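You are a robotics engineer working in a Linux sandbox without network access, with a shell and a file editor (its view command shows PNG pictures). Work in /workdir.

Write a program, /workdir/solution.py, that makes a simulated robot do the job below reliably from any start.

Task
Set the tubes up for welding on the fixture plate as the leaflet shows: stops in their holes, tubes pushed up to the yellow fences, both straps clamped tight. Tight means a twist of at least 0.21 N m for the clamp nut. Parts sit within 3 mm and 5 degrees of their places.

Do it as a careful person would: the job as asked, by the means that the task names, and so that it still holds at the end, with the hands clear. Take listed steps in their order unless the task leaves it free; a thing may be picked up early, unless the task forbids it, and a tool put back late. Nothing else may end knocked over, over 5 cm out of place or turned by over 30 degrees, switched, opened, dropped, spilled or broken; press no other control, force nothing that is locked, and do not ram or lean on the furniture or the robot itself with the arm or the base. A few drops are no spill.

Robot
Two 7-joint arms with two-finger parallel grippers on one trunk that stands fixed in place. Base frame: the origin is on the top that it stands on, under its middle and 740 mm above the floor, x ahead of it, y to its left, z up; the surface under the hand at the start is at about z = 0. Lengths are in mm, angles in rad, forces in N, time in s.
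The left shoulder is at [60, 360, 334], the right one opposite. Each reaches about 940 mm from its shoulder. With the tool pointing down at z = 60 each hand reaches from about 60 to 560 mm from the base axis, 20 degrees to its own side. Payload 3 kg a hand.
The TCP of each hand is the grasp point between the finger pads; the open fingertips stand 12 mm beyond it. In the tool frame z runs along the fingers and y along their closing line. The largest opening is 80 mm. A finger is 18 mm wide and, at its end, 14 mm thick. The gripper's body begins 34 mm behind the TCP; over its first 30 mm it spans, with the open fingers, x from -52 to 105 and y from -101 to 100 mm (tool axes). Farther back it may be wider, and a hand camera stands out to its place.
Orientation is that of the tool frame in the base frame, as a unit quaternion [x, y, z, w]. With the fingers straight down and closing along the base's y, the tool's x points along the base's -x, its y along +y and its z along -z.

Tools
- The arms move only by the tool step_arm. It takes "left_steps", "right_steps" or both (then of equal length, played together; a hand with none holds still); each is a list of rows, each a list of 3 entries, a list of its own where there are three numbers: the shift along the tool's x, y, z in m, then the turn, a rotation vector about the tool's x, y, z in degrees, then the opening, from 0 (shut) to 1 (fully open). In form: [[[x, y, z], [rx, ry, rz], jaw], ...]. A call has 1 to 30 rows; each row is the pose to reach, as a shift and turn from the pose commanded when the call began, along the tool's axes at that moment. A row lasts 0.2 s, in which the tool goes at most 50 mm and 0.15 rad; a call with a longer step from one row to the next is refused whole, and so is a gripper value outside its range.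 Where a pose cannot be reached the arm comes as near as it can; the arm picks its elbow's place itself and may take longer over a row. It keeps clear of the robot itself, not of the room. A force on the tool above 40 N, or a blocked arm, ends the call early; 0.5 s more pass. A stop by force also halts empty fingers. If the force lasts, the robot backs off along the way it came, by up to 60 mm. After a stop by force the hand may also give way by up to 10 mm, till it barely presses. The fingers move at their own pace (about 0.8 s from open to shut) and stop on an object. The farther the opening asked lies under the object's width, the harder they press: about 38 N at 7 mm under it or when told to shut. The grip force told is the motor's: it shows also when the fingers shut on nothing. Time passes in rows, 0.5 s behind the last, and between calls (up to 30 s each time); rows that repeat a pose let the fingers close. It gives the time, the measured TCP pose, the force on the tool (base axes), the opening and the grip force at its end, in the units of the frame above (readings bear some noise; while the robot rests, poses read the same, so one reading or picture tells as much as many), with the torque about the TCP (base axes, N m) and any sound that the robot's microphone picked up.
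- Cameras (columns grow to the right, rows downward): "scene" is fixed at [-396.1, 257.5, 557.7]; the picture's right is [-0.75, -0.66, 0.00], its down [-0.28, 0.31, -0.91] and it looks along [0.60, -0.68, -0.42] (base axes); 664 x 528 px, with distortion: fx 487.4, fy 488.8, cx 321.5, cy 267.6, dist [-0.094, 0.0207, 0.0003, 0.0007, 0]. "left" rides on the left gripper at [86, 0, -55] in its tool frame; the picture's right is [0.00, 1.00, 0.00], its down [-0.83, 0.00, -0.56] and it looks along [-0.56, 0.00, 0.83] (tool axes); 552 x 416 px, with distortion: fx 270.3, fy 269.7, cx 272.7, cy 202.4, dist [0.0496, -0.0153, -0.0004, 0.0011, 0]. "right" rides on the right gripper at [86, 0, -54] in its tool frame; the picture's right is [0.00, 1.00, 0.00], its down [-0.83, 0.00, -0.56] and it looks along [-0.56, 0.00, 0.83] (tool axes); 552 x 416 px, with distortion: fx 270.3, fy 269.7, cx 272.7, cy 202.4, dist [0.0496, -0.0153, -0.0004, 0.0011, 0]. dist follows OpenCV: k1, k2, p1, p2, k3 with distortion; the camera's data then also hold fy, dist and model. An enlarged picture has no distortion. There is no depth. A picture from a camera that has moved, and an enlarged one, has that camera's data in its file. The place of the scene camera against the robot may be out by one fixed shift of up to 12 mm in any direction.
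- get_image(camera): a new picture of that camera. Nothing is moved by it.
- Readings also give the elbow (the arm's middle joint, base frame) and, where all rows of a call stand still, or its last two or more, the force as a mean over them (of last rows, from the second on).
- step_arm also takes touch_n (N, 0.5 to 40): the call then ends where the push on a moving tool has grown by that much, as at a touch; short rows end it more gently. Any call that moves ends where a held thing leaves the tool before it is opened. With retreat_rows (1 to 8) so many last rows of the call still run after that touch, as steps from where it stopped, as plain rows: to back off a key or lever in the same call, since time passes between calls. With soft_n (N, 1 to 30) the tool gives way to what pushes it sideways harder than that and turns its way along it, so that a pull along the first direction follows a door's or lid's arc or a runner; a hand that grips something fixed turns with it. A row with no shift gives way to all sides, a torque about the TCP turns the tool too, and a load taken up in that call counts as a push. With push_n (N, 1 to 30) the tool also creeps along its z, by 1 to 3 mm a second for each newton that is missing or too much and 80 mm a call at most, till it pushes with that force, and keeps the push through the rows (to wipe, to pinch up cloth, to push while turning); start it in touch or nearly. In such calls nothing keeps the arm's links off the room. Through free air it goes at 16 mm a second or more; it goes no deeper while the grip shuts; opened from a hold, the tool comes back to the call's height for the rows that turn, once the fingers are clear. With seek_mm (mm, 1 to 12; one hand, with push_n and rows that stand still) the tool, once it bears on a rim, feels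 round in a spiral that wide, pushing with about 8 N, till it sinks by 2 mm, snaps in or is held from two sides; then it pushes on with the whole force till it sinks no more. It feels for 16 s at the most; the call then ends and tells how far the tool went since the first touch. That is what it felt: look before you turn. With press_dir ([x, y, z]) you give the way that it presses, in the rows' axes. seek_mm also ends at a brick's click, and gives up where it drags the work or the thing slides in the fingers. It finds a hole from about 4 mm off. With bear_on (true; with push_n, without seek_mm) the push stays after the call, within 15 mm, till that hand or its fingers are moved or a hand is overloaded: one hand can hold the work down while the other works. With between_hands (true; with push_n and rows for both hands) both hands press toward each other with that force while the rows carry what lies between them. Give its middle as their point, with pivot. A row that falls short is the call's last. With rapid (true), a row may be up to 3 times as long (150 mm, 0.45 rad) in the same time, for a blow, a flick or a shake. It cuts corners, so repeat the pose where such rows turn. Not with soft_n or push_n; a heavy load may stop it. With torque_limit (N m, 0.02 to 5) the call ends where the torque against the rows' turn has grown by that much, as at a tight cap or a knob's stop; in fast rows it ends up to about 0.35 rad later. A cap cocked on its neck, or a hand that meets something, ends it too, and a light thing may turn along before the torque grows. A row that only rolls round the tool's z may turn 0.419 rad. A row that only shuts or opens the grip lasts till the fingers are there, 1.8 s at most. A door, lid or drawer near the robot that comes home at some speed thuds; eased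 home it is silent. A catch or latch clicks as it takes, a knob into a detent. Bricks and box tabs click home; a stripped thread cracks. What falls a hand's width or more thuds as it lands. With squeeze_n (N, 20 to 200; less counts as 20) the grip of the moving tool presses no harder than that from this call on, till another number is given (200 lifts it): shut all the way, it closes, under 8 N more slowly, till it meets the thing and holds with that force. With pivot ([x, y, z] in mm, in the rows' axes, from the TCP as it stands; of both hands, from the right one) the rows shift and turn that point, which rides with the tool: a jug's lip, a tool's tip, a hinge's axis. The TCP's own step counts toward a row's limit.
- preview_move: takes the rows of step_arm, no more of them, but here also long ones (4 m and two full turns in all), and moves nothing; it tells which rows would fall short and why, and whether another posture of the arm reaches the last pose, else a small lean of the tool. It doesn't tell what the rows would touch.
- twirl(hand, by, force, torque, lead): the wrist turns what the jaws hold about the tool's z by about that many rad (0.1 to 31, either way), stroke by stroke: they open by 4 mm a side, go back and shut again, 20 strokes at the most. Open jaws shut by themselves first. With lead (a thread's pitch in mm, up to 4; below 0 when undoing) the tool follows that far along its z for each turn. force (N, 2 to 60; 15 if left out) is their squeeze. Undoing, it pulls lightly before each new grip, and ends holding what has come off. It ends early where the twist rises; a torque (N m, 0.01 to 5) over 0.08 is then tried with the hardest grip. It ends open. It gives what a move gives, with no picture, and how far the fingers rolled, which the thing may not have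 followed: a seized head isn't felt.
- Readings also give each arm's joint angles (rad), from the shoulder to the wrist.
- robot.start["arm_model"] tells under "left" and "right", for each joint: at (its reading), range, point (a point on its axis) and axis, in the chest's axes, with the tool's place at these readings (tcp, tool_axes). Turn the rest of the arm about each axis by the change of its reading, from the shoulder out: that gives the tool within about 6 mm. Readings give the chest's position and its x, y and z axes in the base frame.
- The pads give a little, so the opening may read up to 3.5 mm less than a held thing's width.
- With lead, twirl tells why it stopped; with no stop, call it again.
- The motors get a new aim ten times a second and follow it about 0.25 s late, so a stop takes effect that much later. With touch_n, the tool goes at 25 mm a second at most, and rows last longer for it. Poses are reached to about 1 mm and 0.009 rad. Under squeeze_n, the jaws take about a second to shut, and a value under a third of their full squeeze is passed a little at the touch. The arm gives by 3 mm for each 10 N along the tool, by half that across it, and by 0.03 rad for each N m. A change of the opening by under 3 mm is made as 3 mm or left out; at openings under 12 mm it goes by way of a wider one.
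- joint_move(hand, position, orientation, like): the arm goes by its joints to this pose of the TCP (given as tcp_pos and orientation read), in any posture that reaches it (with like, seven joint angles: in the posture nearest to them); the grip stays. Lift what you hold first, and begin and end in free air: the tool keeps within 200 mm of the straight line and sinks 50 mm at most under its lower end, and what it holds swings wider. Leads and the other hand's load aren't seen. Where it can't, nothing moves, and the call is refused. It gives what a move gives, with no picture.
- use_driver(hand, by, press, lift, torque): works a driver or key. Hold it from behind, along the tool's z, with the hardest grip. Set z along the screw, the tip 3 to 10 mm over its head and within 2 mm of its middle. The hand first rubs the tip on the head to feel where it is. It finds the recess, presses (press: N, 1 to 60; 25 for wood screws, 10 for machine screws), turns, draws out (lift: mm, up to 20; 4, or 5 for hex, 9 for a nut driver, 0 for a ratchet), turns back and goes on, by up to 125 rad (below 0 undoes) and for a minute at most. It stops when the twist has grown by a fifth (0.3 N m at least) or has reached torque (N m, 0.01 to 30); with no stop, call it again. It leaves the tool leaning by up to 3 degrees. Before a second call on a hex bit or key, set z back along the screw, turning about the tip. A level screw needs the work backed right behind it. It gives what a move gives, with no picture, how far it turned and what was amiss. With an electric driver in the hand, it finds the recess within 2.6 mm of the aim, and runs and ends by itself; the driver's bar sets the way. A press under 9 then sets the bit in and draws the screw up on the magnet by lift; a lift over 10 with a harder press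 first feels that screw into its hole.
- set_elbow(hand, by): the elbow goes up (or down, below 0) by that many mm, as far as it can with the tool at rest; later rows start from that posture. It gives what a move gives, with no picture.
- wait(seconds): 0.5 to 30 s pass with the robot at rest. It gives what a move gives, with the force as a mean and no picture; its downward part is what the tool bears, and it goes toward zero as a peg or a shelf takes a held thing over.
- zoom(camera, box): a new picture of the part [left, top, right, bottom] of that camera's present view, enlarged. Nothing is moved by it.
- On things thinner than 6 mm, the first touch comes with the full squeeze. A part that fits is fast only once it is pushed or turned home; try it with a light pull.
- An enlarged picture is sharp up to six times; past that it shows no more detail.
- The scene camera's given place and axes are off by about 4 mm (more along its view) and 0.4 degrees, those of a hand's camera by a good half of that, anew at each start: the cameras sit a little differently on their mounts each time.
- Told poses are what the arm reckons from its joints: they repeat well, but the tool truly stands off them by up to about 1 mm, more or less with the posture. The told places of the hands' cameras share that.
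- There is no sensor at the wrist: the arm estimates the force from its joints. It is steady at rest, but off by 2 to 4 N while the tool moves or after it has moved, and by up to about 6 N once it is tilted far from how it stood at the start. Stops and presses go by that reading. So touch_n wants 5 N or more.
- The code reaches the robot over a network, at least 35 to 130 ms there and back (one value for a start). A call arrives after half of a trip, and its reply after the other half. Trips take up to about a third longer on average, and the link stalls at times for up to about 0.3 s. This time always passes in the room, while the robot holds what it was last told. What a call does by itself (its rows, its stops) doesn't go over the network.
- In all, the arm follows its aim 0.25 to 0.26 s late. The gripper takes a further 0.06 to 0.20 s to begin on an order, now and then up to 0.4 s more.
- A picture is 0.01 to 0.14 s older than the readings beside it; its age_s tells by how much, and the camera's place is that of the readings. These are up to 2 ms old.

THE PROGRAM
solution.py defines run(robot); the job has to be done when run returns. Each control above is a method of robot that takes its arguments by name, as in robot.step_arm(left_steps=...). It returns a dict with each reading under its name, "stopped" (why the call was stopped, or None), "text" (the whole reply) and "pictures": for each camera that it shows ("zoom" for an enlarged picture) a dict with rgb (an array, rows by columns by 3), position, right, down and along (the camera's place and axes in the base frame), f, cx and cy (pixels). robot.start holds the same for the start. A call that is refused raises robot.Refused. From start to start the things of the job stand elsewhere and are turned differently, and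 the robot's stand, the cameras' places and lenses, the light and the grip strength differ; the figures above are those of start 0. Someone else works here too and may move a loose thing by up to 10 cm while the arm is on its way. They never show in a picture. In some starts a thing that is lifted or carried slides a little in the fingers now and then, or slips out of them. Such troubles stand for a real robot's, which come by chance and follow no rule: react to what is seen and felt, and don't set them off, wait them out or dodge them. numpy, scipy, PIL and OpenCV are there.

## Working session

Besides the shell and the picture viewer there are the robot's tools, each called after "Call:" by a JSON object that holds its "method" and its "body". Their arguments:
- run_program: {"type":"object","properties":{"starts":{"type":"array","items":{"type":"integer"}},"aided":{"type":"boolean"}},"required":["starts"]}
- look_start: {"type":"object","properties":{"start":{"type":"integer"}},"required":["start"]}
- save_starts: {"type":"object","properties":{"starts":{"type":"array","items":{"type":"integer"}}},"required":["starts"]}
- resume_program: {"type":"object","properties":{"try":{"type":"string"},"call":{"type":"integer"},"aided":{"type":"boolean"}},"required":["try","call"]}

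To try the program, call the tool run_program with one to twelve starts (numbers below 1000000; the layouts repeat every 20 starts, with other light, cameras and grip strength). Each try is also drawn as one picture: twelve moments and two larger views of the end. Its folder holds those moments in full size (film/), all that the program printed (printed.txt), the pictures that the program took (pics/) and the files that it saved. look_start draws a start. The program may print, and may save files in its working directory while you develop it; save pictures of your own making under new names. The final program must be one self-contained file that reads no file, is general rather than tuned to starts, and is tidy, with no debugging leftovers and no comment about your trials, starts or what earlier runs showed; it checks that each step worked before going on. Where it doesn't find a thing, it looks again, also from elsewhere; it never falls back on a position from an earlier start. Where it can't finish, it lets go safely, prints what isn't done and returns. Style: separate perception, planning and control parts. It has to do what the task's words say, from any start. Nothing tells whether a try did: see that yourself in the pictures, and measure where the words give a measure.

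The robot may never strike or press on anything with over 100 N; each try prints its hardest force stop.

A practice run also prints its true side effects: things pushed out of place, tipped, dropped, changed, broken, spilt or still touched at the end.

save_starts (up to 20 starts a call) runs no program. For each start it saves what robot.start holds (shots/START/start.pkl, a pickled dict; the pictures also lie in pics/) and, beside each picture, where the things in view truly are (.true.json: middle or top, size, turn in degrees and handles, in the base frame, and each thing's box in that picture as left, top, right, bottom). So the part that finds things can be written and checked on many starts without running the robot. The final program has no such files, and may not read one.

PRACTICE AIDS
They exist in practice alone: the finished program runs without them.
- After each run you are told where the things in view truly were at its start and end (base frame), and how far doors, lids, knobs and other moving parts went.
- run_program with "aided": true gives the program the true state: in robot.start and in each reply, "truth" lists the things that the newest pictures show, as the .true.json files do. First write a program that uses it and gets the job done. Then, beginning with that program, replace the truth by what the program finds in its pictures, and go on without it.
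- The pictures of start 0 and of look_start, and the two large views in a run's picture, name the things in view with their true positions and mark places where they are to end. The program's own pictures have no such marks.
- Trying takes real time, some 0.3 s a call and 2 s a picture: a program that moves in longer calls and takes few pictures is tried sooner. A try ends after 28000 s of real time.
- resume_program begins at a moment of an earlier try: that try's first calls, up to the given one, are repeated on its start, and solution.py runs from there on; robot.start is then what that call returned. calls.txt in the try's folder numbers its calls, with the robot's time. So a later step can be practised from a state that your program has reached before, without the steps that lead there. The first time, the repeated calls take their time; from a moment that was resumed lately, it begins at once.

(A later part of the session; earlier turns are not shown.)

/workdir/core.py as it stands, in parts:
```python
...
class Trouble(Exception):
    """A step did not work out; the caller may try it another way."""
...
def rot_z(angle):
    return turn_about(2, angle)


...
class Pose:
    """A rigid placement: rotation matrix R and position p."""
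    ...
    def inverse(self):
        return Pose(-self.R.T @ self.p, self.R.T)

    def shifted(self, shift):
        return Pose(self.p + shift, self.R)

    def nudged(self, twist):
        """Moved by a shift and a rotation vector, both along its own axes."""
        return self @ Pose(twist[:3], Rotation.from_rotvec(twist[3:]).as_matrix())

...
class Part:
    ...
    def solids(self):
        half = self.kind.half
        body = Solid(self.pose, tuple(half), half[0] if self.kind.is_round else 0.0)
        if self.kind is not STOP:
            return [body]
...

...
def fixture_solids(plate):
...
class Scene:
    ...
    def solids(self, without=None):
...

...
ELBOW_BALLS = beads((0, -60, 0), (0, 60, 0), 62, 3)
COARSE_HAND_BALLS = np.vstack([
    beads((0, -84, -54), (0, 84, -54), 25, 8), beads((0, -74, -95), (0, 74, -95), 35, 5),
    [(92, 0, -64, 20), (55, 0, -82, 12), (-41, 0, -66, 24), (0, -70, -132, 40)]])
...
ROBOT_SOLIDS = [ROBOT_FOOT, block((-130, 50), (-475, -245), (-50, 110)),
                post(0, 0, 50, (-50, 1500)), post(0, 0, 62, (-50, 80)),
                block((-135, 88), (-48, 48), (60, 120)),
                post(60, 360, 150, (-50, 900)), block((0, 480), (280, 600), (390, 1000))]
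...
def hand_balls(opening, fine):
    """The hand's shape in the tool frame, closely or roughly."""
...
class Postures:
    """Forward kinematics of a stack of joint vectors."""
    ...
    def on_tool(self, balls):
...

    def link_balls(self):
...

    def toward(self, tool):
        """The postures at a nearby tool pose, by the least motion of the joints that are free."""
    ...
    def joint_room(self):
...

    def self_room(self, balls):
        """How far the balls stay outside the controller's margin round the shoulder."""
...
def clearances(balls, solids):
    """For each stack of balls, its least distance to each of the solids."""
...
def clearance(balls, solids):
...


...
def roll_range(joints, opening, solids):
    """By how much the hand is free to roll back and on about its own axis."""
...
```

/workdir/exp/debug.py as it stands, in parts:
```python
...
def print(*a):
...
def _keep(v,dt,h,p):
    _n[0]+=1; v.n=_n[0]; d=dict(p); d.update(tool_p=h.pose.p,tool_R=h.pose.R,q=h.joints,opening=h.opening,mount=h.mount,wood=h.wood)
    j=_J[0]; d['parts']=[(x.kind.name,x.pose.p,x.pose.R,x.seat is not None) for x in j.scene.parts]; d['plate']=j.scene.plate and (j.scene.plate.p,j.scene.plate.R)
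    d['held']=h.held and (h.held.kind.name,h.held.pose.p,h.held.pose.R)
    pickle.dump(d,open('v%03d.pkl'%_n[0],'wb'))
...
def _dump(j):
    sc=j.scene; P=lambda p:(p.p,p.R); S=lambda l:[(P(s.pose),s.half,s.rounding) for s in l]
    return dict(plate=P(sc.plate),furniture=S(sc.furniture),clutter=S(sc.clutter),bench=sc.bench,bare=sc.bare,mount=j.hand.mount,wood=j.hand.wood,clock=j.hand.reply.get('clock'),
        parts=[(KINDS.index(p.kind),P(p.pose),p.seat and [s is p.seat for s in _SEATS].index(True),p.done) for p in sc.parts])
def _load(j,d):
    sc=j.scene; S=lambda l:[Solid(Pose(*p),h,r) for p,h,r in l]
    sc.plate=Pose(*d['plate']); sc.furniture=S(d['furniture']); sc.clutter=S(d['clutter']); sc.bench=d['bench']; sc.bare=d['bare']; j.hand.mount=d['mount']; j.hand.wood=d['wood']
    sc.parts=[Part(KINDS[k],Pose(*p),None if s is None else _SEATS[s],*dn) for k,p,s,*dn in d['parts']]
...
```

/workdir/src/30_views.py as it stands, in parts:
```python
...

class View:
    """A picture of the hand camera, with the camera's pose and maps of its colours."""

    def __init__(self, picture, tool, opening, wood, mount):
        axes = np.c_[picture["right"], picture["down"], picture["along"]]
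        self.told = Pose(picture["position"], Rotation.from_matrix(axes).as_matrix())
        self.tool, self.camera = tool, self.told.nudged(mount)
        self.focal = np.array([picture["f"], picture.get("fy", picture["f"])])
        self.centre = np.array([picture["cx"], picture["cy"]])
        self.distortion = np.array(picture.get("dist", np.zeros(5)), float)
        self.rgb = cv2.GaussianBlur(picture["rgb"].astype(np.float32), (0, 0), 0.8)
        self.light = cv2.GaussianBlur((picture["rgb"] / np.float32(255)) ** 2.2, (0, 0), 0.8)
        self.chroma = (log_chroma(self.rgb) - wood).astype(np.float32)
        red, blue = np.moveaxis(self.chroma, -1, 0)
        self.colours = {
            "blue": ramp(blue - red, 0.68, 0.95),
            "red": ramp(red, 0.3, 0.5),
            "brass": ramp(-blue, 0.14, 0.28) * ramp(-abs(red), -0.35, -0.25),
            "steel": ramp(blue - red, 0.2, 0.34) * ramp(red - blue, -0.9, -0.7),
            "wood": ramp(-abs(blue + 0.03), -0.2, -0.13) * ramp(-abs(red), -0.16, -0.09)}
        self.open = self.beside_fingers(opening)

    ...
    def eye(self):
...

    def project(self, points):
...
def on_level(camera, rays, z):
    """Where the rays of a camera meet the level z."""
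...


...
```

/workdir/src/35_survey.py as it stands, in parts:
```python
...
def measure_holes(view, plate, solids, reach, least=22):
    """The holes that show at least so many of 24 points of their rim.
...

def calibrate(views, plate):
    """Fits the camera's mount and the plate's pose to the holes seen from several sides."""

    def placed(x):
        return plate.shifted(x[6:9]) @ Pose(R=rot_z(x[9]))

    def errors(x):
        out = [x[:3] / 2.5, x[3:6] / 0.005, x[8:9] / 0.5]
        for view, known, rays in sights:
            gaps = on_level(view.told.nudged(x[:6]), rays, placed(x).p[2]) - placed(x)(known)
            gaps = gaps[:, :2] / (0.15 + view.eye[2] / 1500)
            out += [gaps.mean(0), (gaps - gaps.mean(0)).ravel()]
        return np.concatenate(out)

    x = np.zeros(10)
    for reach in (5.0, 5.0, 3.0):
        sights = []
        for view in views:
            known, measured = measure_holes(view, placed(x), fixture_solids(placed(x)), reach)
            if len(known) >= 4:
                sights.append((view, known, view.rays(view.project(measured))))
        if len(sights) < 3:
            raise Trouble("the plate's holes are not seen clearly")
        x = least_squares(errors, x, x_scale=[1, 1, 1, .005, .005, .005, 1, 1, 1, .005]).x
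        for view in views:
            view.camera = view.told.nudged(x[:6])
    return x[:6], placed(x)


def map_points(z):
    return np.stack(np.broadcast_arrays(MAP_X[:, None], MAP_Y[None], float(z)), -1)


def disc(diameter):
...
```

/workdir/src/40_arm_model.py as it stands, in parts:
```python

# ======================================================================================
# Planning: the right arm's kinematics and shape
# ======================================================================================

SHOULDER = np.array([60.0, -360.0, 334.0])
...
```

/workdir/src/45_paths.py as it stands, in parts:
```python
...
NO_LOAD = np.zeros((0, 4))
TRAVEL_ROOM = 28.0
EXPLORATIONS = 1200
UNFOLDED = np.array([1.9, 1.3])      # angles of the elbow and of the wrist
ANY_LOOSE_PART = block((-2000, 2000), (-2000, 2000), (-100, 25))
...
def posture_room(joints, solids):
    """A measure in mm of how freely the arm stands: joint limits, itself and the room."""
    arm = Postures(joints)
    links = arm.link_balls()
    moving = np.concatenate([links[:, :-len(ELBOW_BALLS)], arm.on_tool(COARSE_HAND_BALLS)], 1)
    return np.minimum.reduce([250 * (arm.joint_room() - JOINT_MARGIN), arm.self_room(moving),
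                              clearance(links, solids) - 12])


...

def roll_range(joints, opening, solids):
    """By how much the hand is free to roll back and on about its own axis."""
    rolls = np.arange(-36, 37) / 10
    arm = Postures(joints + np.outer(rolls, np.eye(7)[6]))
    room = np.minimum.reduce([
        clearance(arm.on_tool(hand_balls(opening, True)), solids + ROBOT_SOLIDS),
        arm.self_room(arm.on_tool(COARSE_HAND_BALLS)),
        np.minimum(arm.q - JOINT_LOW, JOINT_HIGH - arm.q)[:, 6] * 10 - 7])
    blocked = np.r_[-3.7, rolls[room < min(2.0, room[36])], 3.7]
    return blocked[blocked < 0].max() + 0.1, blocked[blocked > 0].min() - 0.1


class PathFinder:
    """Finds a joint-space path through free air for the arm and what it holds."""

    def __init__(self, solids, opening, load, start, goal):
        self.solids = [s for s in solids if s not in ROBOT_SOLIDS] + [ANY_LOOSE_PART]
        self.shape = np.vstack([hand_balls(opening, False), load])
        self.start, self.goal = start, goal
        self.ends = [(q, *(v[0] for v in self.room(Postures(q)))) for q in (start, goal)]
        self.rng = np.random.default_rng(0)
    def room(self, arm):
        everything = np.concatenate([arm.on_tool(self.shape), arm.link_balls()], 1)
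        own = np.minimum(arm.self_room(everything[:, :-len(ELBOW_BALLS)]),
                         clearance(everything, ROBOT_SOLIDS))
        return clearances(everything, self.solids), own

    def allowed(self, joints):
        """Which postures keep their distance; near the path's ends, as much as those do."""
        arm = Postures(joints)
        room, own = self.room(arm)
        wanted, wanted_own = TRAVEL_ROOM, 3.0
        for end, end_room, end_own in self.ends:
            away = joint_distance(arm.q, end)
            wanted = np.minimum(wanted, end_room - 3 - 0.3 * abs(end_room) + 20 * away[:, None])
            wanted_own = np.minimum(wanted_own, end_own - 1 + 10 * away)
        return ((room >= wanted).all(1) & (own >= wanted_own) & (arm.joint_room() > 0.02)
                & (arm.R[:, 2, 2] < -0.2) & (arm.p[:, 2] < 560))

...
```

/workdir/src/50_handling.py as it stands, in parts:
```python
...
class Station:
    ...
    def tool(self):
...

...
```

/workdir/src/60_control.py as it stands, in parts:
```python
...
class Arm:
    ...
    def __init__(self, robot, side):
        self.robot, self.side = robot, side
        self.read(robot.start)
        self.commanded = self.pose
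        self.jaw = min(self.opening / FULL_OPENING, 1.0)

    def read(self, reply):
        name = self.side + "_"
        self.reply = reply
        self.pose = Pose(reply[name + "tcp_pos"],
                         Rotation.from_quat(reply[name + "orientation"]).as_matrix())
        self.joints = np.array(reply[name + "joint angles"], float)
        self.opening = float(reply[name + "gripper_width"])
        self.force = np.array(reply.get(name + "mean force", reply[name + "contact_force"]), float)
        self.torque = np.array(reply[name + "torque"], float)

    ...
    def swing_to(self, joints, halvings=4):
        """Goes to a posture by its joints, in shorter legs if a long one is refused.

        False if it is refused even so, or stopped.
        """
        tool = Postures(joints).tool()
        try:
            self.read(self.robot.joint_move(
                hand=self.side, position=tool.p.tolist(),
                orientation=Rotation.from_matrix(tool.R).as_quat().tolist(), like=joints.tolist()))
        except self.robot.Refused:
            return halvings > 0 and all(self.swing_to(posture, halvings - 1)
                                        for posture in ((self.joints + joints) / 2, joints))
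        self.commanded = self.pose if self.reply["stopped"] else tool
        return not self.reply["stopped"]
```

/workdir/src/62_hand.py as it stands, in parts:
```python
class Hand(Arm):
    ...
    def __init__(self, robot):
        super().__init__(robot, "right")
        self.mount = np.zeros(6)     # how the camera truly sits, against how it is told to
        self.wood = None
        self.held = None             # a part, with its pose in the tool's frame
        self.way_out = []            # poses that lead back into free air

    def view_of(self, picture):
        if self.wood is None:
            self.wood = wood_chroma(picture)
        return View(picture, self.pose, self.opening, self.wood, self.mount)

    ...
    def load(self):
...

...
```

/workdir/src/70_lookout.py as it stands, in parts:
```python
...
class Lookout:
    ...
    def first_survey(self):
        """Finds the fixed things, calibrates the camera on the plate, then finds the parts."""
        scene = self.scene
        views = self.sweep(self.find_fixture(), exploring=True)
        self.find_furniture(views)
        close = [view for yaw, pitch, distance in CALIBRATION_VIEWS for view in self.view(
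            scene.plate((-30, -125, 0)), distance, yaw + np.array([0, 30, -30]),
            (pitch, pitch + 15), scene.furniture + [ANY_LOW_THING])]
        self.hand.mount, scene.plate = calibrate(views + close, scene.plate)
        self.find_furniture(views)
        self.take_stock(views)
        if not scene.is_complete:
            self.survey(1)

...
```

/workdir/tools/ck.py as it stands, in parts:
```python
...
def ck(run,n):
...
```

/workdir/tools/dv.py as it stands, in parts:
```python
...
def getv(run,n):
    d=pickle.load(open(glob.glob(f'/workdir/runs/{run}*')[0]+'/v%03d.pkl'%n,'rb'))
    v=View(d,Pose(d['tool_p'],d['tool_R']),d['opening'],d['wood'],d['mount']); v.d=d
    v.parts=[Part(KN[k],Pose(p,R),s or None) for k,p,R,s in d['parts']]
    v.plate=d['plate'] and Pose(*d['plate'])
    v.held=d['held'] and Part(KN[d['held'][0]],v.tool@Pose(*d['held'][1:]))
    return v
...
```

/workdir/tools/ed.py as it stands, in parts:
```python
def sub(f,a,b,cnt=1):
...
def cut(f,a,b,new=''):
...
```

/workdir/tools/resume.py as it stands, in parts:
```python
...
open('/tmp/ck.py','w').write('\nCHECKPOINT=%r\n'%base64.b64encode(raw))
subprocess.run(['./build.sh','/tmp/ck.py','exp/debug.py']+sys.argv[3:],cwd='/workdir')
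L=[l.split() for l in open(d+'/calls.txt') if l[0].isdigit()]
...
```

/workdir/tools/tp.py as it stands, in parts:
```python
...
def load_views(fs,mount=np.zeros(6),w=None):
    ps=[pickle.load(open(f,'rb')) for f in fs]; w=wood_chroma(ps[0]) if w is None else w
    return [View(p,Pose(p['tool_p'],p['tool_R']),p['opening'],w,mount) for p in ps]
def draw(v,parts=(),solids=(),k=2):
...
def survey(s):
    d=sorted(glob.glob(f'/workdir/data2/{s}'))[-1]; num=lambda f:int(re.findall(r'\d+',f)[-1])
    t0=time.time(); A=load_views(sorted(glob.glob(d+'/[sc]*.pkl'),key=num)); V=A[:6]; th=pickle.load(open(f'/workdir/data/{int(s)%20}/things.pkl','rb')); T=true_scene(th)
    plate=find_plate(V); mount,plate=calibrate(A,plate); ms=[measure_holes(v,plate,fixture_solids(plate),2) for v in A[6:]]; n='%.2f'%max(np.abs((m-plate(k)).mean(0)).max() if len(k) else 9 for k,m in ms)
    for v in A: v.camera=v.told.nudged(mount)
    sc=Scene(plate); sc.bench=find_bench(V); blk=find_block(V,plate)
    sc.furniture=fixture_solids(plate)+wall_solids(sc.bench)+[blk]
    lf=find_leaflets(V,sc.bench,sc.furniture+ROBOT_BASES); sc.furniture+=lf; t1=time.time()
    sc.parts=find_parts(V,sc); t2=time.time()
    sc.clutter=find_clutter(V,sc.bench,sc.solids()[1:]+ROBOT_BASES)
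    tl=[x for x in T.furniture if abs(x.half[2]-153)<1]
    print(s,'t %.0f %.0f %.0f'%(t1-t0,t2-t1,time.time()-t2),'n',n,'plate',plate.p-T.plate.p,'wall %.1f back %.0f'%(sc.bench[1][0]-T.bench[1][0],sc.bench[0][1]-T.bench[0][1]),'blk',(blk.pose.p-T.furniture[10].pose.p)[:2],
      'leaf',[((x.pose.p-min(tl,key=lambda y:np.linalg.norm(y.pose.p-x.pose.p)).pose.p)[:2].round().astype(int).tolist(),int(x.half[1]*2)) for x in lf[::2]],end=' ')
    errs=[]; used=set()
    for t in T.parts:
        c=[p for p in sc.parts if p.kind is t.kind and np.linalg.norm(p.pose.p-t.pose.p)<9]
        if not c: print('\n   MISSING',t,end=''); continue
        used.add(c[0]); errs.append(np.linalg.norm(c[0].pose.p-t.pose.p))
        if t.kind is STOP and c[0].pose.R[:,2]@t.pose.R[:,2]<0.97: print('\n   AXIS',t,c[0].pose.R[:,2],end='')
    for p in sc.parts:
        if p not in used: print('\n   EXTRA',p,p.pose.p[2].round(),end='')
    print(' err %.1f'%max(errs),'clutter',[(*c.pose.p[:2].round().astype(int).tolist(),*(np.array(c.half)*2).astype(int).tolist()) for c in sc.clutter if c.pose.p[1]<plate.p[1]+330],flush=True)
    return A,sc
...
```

```bash
cd /workdir; export OMP_NUM_THREADS=1; cat tools/ck.py | head -20; grep -n "def turning" -A22 src/50_handling.py; grep -n "def station" -A32 src/50_handling.py; sed -n 50,66p runs/036_start103/calls.txt
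cat > /tmp/b.py <<'EOF'
import sys; sys.path.insert(0,'/workdir/tools')
from dv import *
np.set_printoptions(precision=2)
q0=getv('036_start103',15).d['q']; print(q0)
for q in (q0,[-1.13,0.25,0.39,2.54,2.42,-0.36,-0.98],[-0.81,0.17,0.52,2.42,2.36,-0.21,-0.06]):
    a=Postures(np.array(q)); L=a.link_balls(); H=a.on_tool(COARSE_HAND_BALLS)
    print(a.p,a.R[0,:,2],'links',[round(float(a.self_room(L[:,i:i+1])[0])) for i in range(12)],'hand',a.self_room(H),clearance(H,ROBOT_SOLIDS),clearance(L,ROBOT_SOLIDS))
q=getv('036_start118',89).d['q']; print(q,roll_range(q,48,[]))
for sgn in (1,-1):
    a=Postures(q); t=a.tool(); t.p[2]=78
    for _ in range(5): a=a.toward(t)
    for k in range(31):
        for _ in range(2): a=a.toward(t@Pose(R=rot_z(sgn*k*0.1)))
        if k%5==0:
            L=a.link_balls(); H=a.on_tool(COARSE_HAND_BALLS)
            print(sgn*k,a.q,'links',[round(float(a.self_room(L[:,i:i+1])[0])) for i in range(12)],'hand',a.self_room(H),clearance(H,ROBOT_SOLIDS))
EOF
python3 /tmp/b.py
```

```text
import sys,pickle,time,glob; sys.path.insert(0,'/workdir'); sys.path.insert(0,'/workdir/tools')
import core; from core import *
np.set_printoptions(precision=2,suppress=True,linewidth=170)
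_SEATS=STOP_SEATS+[FAR_TUBE_SEAT,NEAR_TUBE_SEAT]+SHORT_TUBE_SEATS+STRAP_SEATS+NUT_SEATS
def ck(run,n):
    d=pickle.load(open(glob.glob(f'/workdir/runs/{run}*')[0]+f'/ck{n}.pkl','rb')); sc=Scene(); S=lambda l:[Solid(Pose(*p),h,r) for p,h,r in l]
    sc.plate=Pose(*d['plate']); sc.furniture=S(d['furniture']); sc.clutter=S(d['clutter']); sc.bench=d['bench']; sc.bare=d['bare']
    sc.parts=[Part(KINDS[k],Pose(*p),None if s is None else _SEATS[s],*dn) for k,p,s,*dn in d['parts']]
    return sc
def _pitch(t): return round(float(np.degrees(np.arccos(-t.R[2,2].clip(-1,1))*np.sign(t.R[2,0]))))
def tl(t): return '(%.0f,%.0f,%.0f y%d p%d)'%(*t.p,np.degrees(np.arctan2(-t.R[0,1],t.R[1,1])),_pitch(t))
def targets(sc,seat): return [(sc.plate@seat.shifted(s),c) for s,c in drop_points(seat)]
277:    def turning(self, nut):
278-        """The station at a nut from which the hand can roll the farthest."""
279-        solids, best = self.scene.solids(nut), None
280-        for turn in NUT.turns[::2]:
281-            station = self.station([(nut.pose @ turn @ grips_of(NUT)[0].tool, 0.0, None)], NUT.width, solids)
282-            if station:
283-                joints = inverse_kinematics(station.tool)
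284-                joints = joints[joint_distance(joints, station.postures[station.costs.argmin()]).argmin()]
285-                back, on = roll_range(joints, station.opening, self.scene.furniture)
286-                station.costs = station.costs + 6 / np.clip(on - back, 0.1, 3.3)
287-                best = station if best is None or station.cost < best.cost else best
288-        return best
289-
290-    def viewing(self, point, distance, yaws, pitches, solids):
291-        """The best station from which the camera looks at a point; early options are preferred."""
292-        best = None
293-        for (i, yaw), (j, pitch) in itertools.product(enumerate(yaws), enumerate(pitches)):
294-            cost = 0.7 * i + 0.5 * j
295-            if best and cost >= best.cost:
296-                continue
297-            axes = tool_axes(np.radians(yaw), np.radians(pitch))
298-            look = axes @ CAMERA_ALONG
299-            tool = Pose(point - distance * look - axes @ CAMERA_PLACE, axes)
211:    def station(self, options, width, solids, load=NO_LOAD, rise=0.0, worst=np.inf):
212-        """The best of the options (tool pose, cost, label) for jaws round a part that wide."""
213-        options = [o for o in options if is_steep(o[0])]
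214-        if options:
215-            outside = hand_clearance([o[0] for o in options], width + PLAYS[-1], ROBOT_SOLIDS)
216-            options = [o for o, room in zip(options, outside) if room >= 0]
217-        ranked = []
218-        for narrowness, play in enumerate(PLAYS):
219-            if not options:
220-                break
221-            tools = [o[0] for o in options]
222-            room = hand_clearance(tools, width + play, solids)
223-            beside = hand_clearance([t.shifted(4.5 * UP) for t in tools], width + play, solids)
224-            for (tool, cost, label), a, b in zip(options, room, beside):
225-                if a >= LEAST_ROOM:
226-                    cost += 0.4 * narrowness + 0.6 * max(EASY_ROOM - b, 0) + self.doubt(tool)
227-                    ranked.append((cost, tool, width + play, label))
228-            options = [o for o, b in zip(options, beside) if b < EASY_ROOM]
229-        best, tried = None, set()
230-        for cost, tool, opening, label in sorted(ranked, key=lambda r: r[0]):
231-            if cost >= (min(best.cost - 0.3, worst) if best else worst):
232-                break
233-            if id(tool) in tried or not len(postures_along([tool], solids)[0]):
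234-                tried.add(id(tool))
235-                continue
236-            for detour, way in enumerate(ways_to(tool, opening, solids, load, rise)):
237-                tried.add(id(tool))
238-                joints, room = postures_along(between(way, 30), solids + ROBOT_SOLIDS)
239-                if len(joints):
240-                    costs = cost + 0.2 * detour + posture_costs(joints, room)
241-                    if best is None or costs.min() < best.cost:
242-                        best = Station(way, opening, joints, costs, label)
243-                    break
50 99.7 s step_arm
51 101.1 s step_arm
52 102.6 s step_arm
53 105.2 s joint_move
54 106.5 s joint_move
55 108.8 s joint_move
56 110.7 s joint_move
57 113.8 s joint_move
58 113.9 s get_image
59 114.0 s preview_move
60 117.2 s step_arm
61 118.5 s step_arm
62 119.7 s step_arm
63 121.3 s step_arm
64 122.6 s step_arm
65 124.5 s joint_move
66 126.4 s joint_move
[-1.05  0.23  0.27  2.71  1.97 -0.34 -0.7 ]
[[ 172.01 -651.27   83.21]] [-0.13 -0.22 -0.97] links [163, 160, 157, 145, 221, 171, 270, 243, 217, 168, 123, 80] hand [114.57] [80.] [80.]
[[ 238.27 -636.05   91.86]] [-0.03 -0.17 -0.99] links [187, 180, 167, 155, 256, 216, 297, 264, 230, 178, 134, 94] hand [127.12] [80.] [80.]
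[[ 448.07 -557.3   145.24]] [ 0.37 -0.19 -0.91] links [234, 216, 199, 183, 282, 243, 323, 287, 247, 191, 145, 104] hand [199.62] [80.] [80.]
[-1.61 -0.22  1.18  2.8  -2.68 -0.47  0.2 ] (np.float64(-1.5), np.float64(0.9))
0 [[-2.48 -0.22  1.97  2.84 -2.38 -0.29 -0.19]] links [66, 50, 39, 35, 49, 85, 36, 15, 18, 31, 55, 68] hand [53.19] [35.26]
5 [[-2.37 -0.26  1.83  2.88 -2.23 -0.32  0.13]] links [62, 44, 33, 29, 32, 71, 16, -7, -1, 16, 45, 65] hand [27.74] [8.59]
10 [[-2.28 -0.32  1.72  2.91 -2.06 -0.36  0.45]] links [58, 40, 29, 24, 15, 57, -4, -29, -20, 1, 35, 61] hand [25.87] [3.76]
15 [[-2.21 -0.42  1.65  2.95 -1.9  -0.45  0.79]] links [56, 38, 26, 21, 1, 45, -20, -48, -37, -12, 26, 57] hand [48.79] [26.06]
20 [[-2.18 -0.51  1.63  2.97 -1.81 -0.53  1.22]] links [55, 37, 25, 20, -6, 40, -28, -58, -46, -18, 22, 55] hand [30.01] [10.42]
25 [[-2.18 -0.51  1.63  2.97 -1.81 -0.53  1.72]] links [55, 37, 25, 20, -6, 40, -28, -58, -46, -18, 22, 55] hand [21.98] [-0.49]
30 [[-2.16 -0.5   1.58  3.04 -1.66 -0.53  2.02]] links [49, 28, 14, 7, -26, 19, -44, -83, -66, -34, 9, 48] hand [43.47] [20.62]
0 [[-2.48 -0.22  1.97  2.84 -2.38 -0.29 -0.19]] links [66, 50, 39, 35, 49, 85, 36, 15, 18, 31, 55, 68] hand [53.19] [35.26]
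-5 [[-2.6  -0.19  2.12  2.82 -2.51 -0.28 -0.53]] links [72, 56, 45, 42, 67, 100, 56, 36, 37, 45, 64, 70] hand [69.35] [47.14]
-10 [[-2.72 -0.17  2.28  2.8  -2.63 -0.27 -0.88]] links [79, 63, 53, 49, 84, 114, 76, 56, 55, 58, 72, 72] hand [68.43] [47.19]
-15 [[-2.81 -0.16  2.4   2.78 -2.71 -0.26 -1.27]] links [85, 69, 59, 56, 97, 124, 91, 72, 69, 68, 78, 73] hand [54.9] [34.99]
-20 [[-2.81 -0.16  2.4   2.78 -2.71 -0.26 -1.77]] links [85, 69, 59, 56, 97, 124, 91, 72, 69, 68, 78, 73] hand [29.] [8.42]
-25 [[-2.81 -0.16  2.4   2.78 -2.71 -0.26 -2.27]] links [85, 69, 59, 56, 97, 124, 91, 72, 69, 68, 78, 73] hand [23.61] [3.86]
-30 [[-2.81 -0.16  2.4   2.78 -2.71 -0.26 -2.77]] links [85, 69, 59, 56, 97, 124, 91, 72, 69, 68, 78, 73] hand [42.02] [26.31]
```

```bash
cd /workdir && export OMP_NUM_THREADS=1; cp -r src /tmp/src_036; cat > /tmp/e.py <<'EOF'
exec(open('tools/ed.py').read())
import os
os.rename('src/40_arm_model.py','src/25_arm_model.py')
sub('src/25_arm_model.py',"\n# ======================================================================================\n# Planning: the right arm's kinematics and shape","\n\n# ======================================================================================\n# The right arm's kinematics and shape")
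sub('src/30_views.py','''class View:
    """A picture of the hand camera, with the camera's pose and maps of its colours."""

    def __init__(self, picture, tool, opening, wood, mount):
''','''class Calibration:
    """How the camera truly sits on the hand, and by how much the joints' readings are off."""

    def __init__(self, mount=(0.0,) * 6, offsets=(0.0,) * 7):
        self.mount, self.offsets = np.array(mount), np.array(offsets)

    def corrected(self, told, readings):
        """The true pose of something on the hand, from the one that the arm reckons."""
        return Postures(readings + self.offsets).tool() @ Postures(readings).tool().inverse() @ told

    def camera(self, view):
        return self.corrected(view.told, view.readings).nudged(self.mount)


class View:
    """A picture of the hand camera, with the camera's pose and maps of its colours."""

    def __init__(self, picture, tool, readings, opening, wood, calibration):
''')
sub('src/30_views.py','''        self.tool, self.camera = tool, self.told.nudged(mount)
''','''        self.tool, self.readings = tool, readings
        self.camera = calibration.camera(self)
''')
cut('src/35_survey.py','def calibrate(views, plate):','def map_points','''def calibrate(views, plate):
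    """Fits the calibration and the plate's pose to the holes seen from several sides."""
    spread = np.repeat([2.5, 0.005, 0.002, 50, 0.3, 0.1], [3, 3, 7, 2, 1, 1])

    def unpacked(x):
        mount, offsets, shift, turn = np.split(x * spread, [6, 13, 16])
        return Calibration(mount, offsets), plate.shifted(shift) @ Pose(R=rot_z(turn[0]))

    def errors(x):
        calibration, placed = unpacked(x)
        out = [x]
        for view, known, rays in sights:
            gaps = on_level(calibration.camera(view), rays, placed.p[2]) - placed(known)
            gaps = gaps[:, :2] / (0.15 + view.eye[2] / 1500)
            out += [3 * gaps.mean(0), (gaps - gaps.mean(0)).ravel()]
        return np.concatenate(out)

    placed = plate
    for reach in (5.0, 5.0, 3.0):
        sights = []
        for view in views:
            known, measured = measure_holes(view, placed, fixture_solids(placed), reach)
            if len(known) >= 4:
                sights.append((view, known, view.rays(view.project(measured))))
        if len(sights) < 3:
            raise Trouble("the plate's holes are not seen clearly")
        calibration, placed = unpacked(least_squares(errors, np.zeros(len(spread))).x)
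        for view in views:
            view.camera = calibration.camera(view)
    return calibration, placed


''')
sub('src/60_control.py','''        self.robot, self.side = robot, side
        self.read''','''        self.robot, self.side = robot, side
        self.calibration = Calibration()
        self.read''')
cut('src/60_control.py','        self.pose = Pose(reply[name + "tcp_pos"],','        self.opening =','''        self.readings = np.array(reply[name + "joint angles"], float)
        self.joints = self.readings + self.calibration.offsets
        axes = Rotation.from_quat(reply[name + "orientation"]).as_matrix()
        self.pose = self.calibration.corrected(Pose(reply[name + "tcp_pos"], axes), self.readings)
''')
cut('src/60_control.py','        tool = Postures(joints).tool()\n        try:','        except self.robot.Refused','''        readings = joints - self.calibration.offsets
        told = Postures(readings).tool()
        try:
            self.read(self.robot.joint_move(
                hand=self.side, position=told.p.tolist(), like=readings.tolist(),
                orientation=Rotation.from_matrix(told.R).as_quat().tolist()))
''')
sub('src/60_control.py','if self.reply["stopped"] else tool','if self.reply["stopped"] else Postures(joints).tool()')
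sub('src/62_hand.py','''        self.mount = np.zeros(6)     # how the camera truly sits, against how it is told to
''','')
sub('src/62_hand.py','View(picture, self.pose, self.opening, self.wood, self.mount)','View(picture, self.pose, self.readings, self.opening, self.wood, self.calibration)')
sub('src/70_lookout.py','self.hand.mount, scene.plate','self.hand.calibration, scene.plate')
sub('exp/debug.py','q=h.joints,opening=h.opening,mount=h.mount','q=h.readings,opening=h.opening,mount=h.calibration.mount,offsets=h.calibration.offsets')
sub('exp/debug.py','mount=j.hand.mount','mount=j.hand.calibration.mount,offsets=j.hand.calibration.offsets')
sub('exp/debug.py',"j.hand.mount=d['mount']","j.hand.calibration=Calibration(d['mount'],d.get('offsets',np.zeros(7)))")
sub('tools/dv.py',"d['opening'],d['wood'],d['mount'])","d['q'],d['opening'],d['wood'],Calibration(d['mount'],d.get('offsets',np.zeros(7))))")
sub('tools/tp.py',"p['opening'],w,mount)","np.array(p['q']),p['opening'],w,Calibration())")
sub('tools/tp.py',"    for v in A: v.camera=v.told.nudged(mount)\n","")
EOF
python3 /tmp/e.py; grep -n "mount\|\.told" src/*.py tools/*.py | cut -c1-200; ./build.sh exp/debug.py; python3 -c "
import pickle,glob; print(list(pickle.load(open(glob.glob('data2/21/*.pkl')[0],'rb'))))"; (python3 tools/tp.py 3 21 24 26 28 30 >/tmp/a1 2>&1 & python3 tools/tp.py 33 35 36 38 39 > /tmp/a2 2>&1; wait); cat /tmp/a1 /tmp/a2 | cut -c1-220
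```

```text
src/30_views.py:40:    def __init__(self, mount=(0.0,) * 6, offsets=(0.0,) * 7):
src/30_views.py:41:        self.mount, self.offsets = np.array(mount), np.array(offsets)
src/30_views.py:48:        return self.corrected(view.told, view.readings).nudged(self.mount)
src/30_views.py:56:        self.told = Pose(picture["position"], Rotation.from_matrix(axes).as_matrix())
src/35_survey.py:100:        mount, offsets, shift, turn = np.split(x * spread, [6, 13, 16])
src/35_survey.py:101:        return Calibration(mount, offsets), plate.shifted(shift) @ Pose(R=rot_z(turn[0]))
tools/dv.py:6:    v=View(d,Pose(d['tool_p'],d['tool_R']),d['q'],d['opening'],d['wood'],Calibration(d['mount'],d.get('offsets',np.zeros(7)))); v.d=d
tools/tp.py:5:def load_views(fs,mount=np.zeros(6),w=None):
tools/tp.py:24:    plate=find_plate(V); mount,plate=calibrate(A,plate); ms=[measure_holes(v,plate,fixture_solids(plate),2) for v in A[6:]]; n='%.2f'%max(np.abs((m-plate(k)).mean(0)).max() if len(k) el
['position', 'right', 'down', 'along', 'f', 'cx', 'cy', 'fy', 'dist', 'model', 'age_s', 'rgb', 'tool_p', 'tool_R', 'q', 'opening', 'truth']
3 t 2 8 2 n 0.24 plate [ 0.  -0.5 -0.1] wall 4.8 back -5 blk [-0.9  1. ] leaf [([1, -136], 139), ([0, -3], 428)]  err 1.6 clutter []
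21 t 2 9 2 n 0.17 plate [0.5 0.3 0.1] wall 5.2 back -5 blk [0.7 2.2] leaf [([0, -113], 186), ([3, 1], 424)]  err 1.7 clutter []
24 t 2 9 2 n 0.11 plate [0.1 0.7 0.3] wall 5.8 back -5 blk [1.  1.5] leaf [([3, 1], 423), ([-7, 692], 254)]  err 1.5 clutter []
26 t 2 9 2 n 0.36 plate [-0.4  1.  -0.3] wall 6.3 back -5 blk [-0.6  3.5] leaf [([-13, 694], 254), ([2, 3], 424)]  err 2.2 clutter []
28 t 2 9 2 n 0.17 plate [0.1 0.2 0.1] wall 5.0 back -5 blk [-0.8  3.4] leaf [([3, 1], 423), ([-1, -82], 252)]  err 1.0 clutter []
30 t 2 9 2 n 0.11 plate [ 0.4  0.  -0.1] wall 5.5 back -4 blk [0.2 2.3] leaf [([0, -113], 186), ([3, -2], 430)]  err 1.3 clutter []
33 t 2 8 2 n 0.29 plate [ 0.4  0.1 -0. ] wall 5.6 back -5 blk [0.5 2.3] leaf [([-1, -81], 254), ([3, 1], 424)]  err 1.6 clutter []
35 t 2 9 2 n 0.27 plate [-1.   0.8  0. ] wall 5.3 back -6 blk [-1.2  2.5] leaf [([-2, -114], 186), ([1, 1], 422)]  err 2.1 clutter []
36 t 2 9 2 n 0.16 plate [-0.2  0.2 -0.2] wall 5.3 back -6 blk [0.3 1.6] leaf [([2, 1], 422)]  err 1.1 clutter []
38 t 2 9 2 n 0.32 plate [-1.3  1.2 -0.2] wall 6.9 back -8 blk [-0.6  3. ] leaf [([-1, 2], 423), ([-5, -116], 186)]  err 2.7 clutter []
39 t 2 9 2 n 0.26 plate [-0.3  0.7 -0.5] wall 5.8 back -6 blk [-0.3  4.4] leaf [([-3, -82], 252), ([2, 2], 424)]  err 2.2 clutter []
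```

```bash
cd /workdir && export OMP_NUM_THREADS=1; cat > /tmp/b.py <<'EOF'
import sys; sys.path.insert(0,'/workdir/tools')
from ck import *
sc=ck('036_start103',2); print(sc.bench)
a=Postures(np.array([-1.13,0.25,0.39,2.54,2.42,-0.36,-0.98])); S=sc.solids()
print(a.elbow,a.wrist,a.R)
for B in (a.link_balls(),a.on_tool(hand_balls(24.0,True))):
    c=clearances(B,S)[0]; print([(S[i].pose.p.round().tolist(),round(c[i])) for i in np.argsort(c)[:4]])
EOF
python3 /tmp/b.py; python3 tools/dv.py 036_start103 2 15
```

```text
[[ -84.    745.46]
 [-744.95  398.  ]]
[[ 153.27 -484.19  621.3 ]] [[ 331.99 -608.78  294.5 ]] [[[ 0.62  0.79 -0.03]
  [ 0.77 -0.61 -0.17]
  [-0.15  0.08 -0.99]]]
[([0.0, -999.0, 1000.0], 5), ([0.0, 0.0, -50.0], 80), ([413.0, -316.0, 29.0], 80), ([306.0, -324.0, 9.0], 80)]
[([0.0, -999.0, 1000.0], 40), ([172.0, -652.0, 22.0], 57), ([261.0, -614.0, 9.0], 59), ([0.0, 0.0, -50.0], 77)]
```

View /workdir/runs/036_start103/film.png

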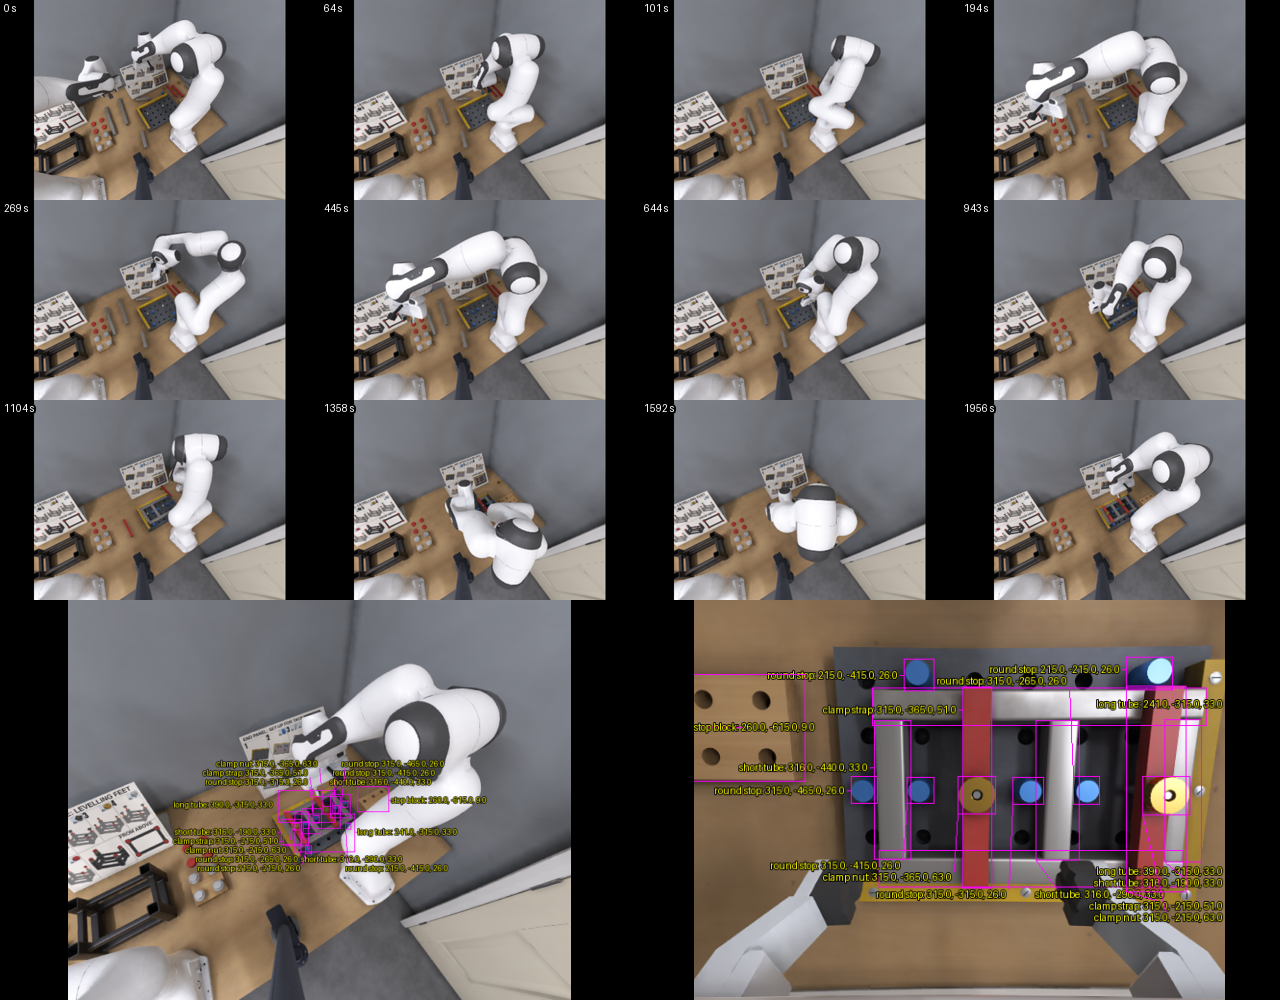

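```bash
cd /workdir && export OMP_NUM_THREADS=1; cat > /tmp/e.py <<'EOF'
exec(open('tools/ed.py').read())
f='src/45_paths.py'
sub(f,"TRAVEL_ROOM = 28.0\n","TRAVEL_ROOM = 28.0\nLINK_ROOM = 14.0         # that the arm's links always keep\n")
sub(f,"clearance(links, solids) - 12])","clearance(links, solids) - LINK_ROOM])")
cut(f,'def roll_range','class PathFinder','''def roll_range(joints, opening, solids):
    """By how much the hand is free to roll back and on about its own axis."""
    start, ends = Postures(joints), []
    for pace in (-0.1, 0.1):
        steps = [start]
        for roll in pace * np.arange(1, 36):
            steps.append(steps[-1].toward(start.tool() @ Pose(R=rot_z(roll))))
        arm = Postures(np.vstack([step.q for step in steps]))
        links, hand = arm.link_balls(), arm.on_tool(hand_balls(opening, True))
        room = np.array([clearance(hand, solids + ROBOT_SOLIDS), arm.self_room(hand),
                         clearance(links, solids + ROBOT_SOLIDS) - LINK_ROOM,
                         arm.self_room(links[:, :-len(ELBOW_BALLS)]), 25 * arm.joint_room()])
        free = (room >= np.minimum(2.0, room[:, :1] - 0.3)).all(0)
        ends.append(pace * np.cumprod(free[1:]).sum())
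    return ends


''')
cut(f,'        everything = np.concatenate([arm.on_tool(self.shape)','    def allowed','''        hand, links = arm.on_tool(self.shape), arm.link_balls()
        everything = np.concatenate([hand, links], 1)
        own = np.minimum(arm.self_room(everything[:, :-len(ELBOW_BALLS)]),
                         clearance(everything, ROBOT_SOLIDS))
        spare = 2 * (clearances(links, self.solids) - LINK_ROOM)
        return np.hstack([clearances(hand, self.solids), spare]), own

''')
EOF
python3 /tmp/e.py; ./build.sh; grep -n "^def between" -A12 src/*.py | cut -d: -f2- | cut -c1-140; grep -n "^class Station" -A26 src/50_handling.py; grep -n "^def posture_costs" -A5 src/50_handling.py; grep -n "def doubt" -A8 src/50_handling.py; grep -n "def off_seat" -A8 src/20_things.py;  grep -n "^NUT\|^STOP =" -A1 src/20_things.py; sed -n '/^def grips_of/,/^def /p' src/50_handling.py | head -50
```

```text
143:def between(poses, spacing):
src/50_handling.py-144-    """Poses along the straight lines through the given ones."""
src/50_handling.py-145-    out = [poses[0]]
]):
src/50_handling.py-147-        twist = a.twist_to(b)
3]) / spacing) + 1
src/50_handling.py-149-        out += [a.nudged(twist * (k + 1) / count) for k in range(count)]
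src/50_handling.py-150-    return out
src/50_handling.py-151-
src/50_handling.py-152-

src/50_handling.py-154-    return clearance(carried(load, np.array([t.p for t in tools]),
src/50_handling.py-155-                             np.array([t.R for t in tools])), solids)
26:class Station:
27-    """A working pose of the tool, and the straight way to it from a hovering pose."""
28-    way: list
29-    opening: float
30-    postures: np.ndarray     # at the hovering pose
31-    costs: np.ndarray        # of each posture
32-    label: object = None
33-
34-    @property
35-    def cost(self):
36-        return self.costs.min()
37-
38-    @property
39-    def tool(self):
40-        return self.way[-1]
41-
42-    def moved(self, motion):
43-        return [motion @ pose for pose in self.way]
44-
45-
46-@dataclass
47-class Transfer:
48-    part: Part
49-    grip: Grip
50-    pick: Station
51-    place: Station
52-
196:def posture_costs(joints, room):
197-    return 0.6 * awkwardness(joints) + 2.0 * (1 - np.minimum(room, 30) / 30) ** 2
198-
199-
200-class Planner:
201-    """Finds grips and ways for the jobs of the hand among the things of a scene."""
207:    def doubt(self, tool):
208-        return sum(4.0 for other in self.failed if np.linalg.norm(other.p - tool.p) < 12
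209-                   and np.trace(other.R.T @ tool.R) > 2.9)
210-
211-    def station(self, options, width, solids, load=NO_LOAD, rise=0.0, worst=np.inf):
212-        """The best of the options (tool pose, cost, label) for jaws round a part that wide."""
213-        options = [o for o in options if is_steep(o[0])]
214-        if options:
215-            outside = hand_clearance([o[0] for o in options], width + PLAYS[-1], ROBOT_SOLIDS)
202:    def off_seat(self, part, seat):
203-        """How far a part lies from a seat along and across it, and by how much it is turned."""
204-        place = self.plate @ seat
205-        along, across, _ = np.abs(place.inverse()(part.pose.p))
206-        return along, across, 0.0 if part.kind.is_round else abs(wrap(part.pose.yaw - place.yaw, np.pi))
207-
208-    def gaps_at_stops(self, tube):
209-        """How far the near tube has to go back at each of its two stops."""
210-        (x0, y0, _), (x1, y1, _) = self.plate.inverse()(tube.ends)
31:STOP = Kind("stop", (24, 24, 23), "blue", 6, is_round=True)
32-LONG_TUBE = Kind("long tube", (275, 25, 25), "steel", 2)
--
35:NUT = Kind("nut", (30, 30, 12), "brass", 2, is_round=True, bore=8.6)
36-KINDS = (STOP, LONG_TUBE, SHORT_TUBE, STRAP, NUT)
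--
39:NUT_PROFILE = [(14.8, -2), (14.8, 5.3), (14.2, 6)]       # of its knurled disc, above a hub
40-
--
56:NUT_SEATS = [Pose((x, y, 43)) for x, y in STUDS]
57-BACKED_UP = NEAR_TUBE_SEAT.shifted((-1.6, 0, 0))         # while the short tubes go in
def grips_of(kind, roughly=False):
    """The ways to hold a part, the best first; more will do if it is only to be set aside."""
    grips, top = [], kind.half[2]
    if kind is STOP:
        for degrees, (rise, cost) in itertools.product((0, 15, -15, 28, -25, -32, 40, 48),
                                                       ((3, 0), (7, 0.8), (10, 2))):
            grips.append(Grip(pad_pose((0, 0, rise), 0, np.radians(degrees)), cost + abs(degrees) / 25))
        for (degrees, aside), rise in itertools.product(RIGHTING, (7, 10)):
            grips.append(Grip(pad_pose((aside, 0, rise), 0, np.radians(degrees)), rise / 3))
        for degrees, (rise, along) in itertools.product(
                (90, -90, 70, -70, 110, -110, 135), ((3, 0), (3, -4), (7, 0)) if roughly else [(3, 0)]):
            grips.append(Grip(pad_pose((np.sign(degrees) * rise, 0, along), 0, np.radians(degrees)),
                              1 + abs(abs(degrees) - 90) / 25 + (rise - along) / 3))
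        end_on = Pose((0, 0, -PIN_LENGTH / 2), turn_about(0, np.pi / 2))
        for yaw, aside, degrees in itertools.product((0, np.pi), (0, 4, -4), (0, 30)) if roughly else ():
            grips.append(Grip(end_on @ pad_pose((aside, 0, 3), yaw, np.radians(degrees)),
                              4 + abs(aside) / 4 + degrees / 25))
    elif kind is NUT:
        for gap, pitch in itertools.product((2, 4), np.radians((0, 18, -18, 35, 50) if roughly else [0])):
            grips.append(Grip(pad_pose((0, 0, lowest_tip(pitch) + gap - top), 0, pitch),
                              gap / 2 - 1 + 3 * abs(pitch)))
    else:
        depths = ((10, 0),) if kind is STRAP else ((17, 0), (12, 0.8), (8, 2))
        offsets = (0, 12, 24, 36) if kind is not LONG_TUBE else (0, 12, 24, 40)
        for (depth, cost), offset, degrees in itertools.product(
                depths, sorted({*offsets, *(-s for s in offsets)}), (0, 15, -15, 30)):
            pitch = np.radians(degrees)
            point = (offset, 0, top - depth + lowest_tip(pitch))
            end_unseen = kind is SHORT_TUBE and offset + kind.half[0] > CAMERA_PLACE[0] - 6
            grips.append(Grip(pad_pose(point, 0, pitch),
                              cost + (offset / 20) ** 2 + abs(degrees) / 12 + end_unseen))
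    part = Part(kind, Pose()).solids
    palm = as_balls(PALM_POINTS)
    return sorted((g for g in grips if clearance(carried(palm, g.tool.p[None], g.tool.R[None]),
                                                 part)[0] > 5), key=lambda g: g.cost)


def is_steep(tool):
```

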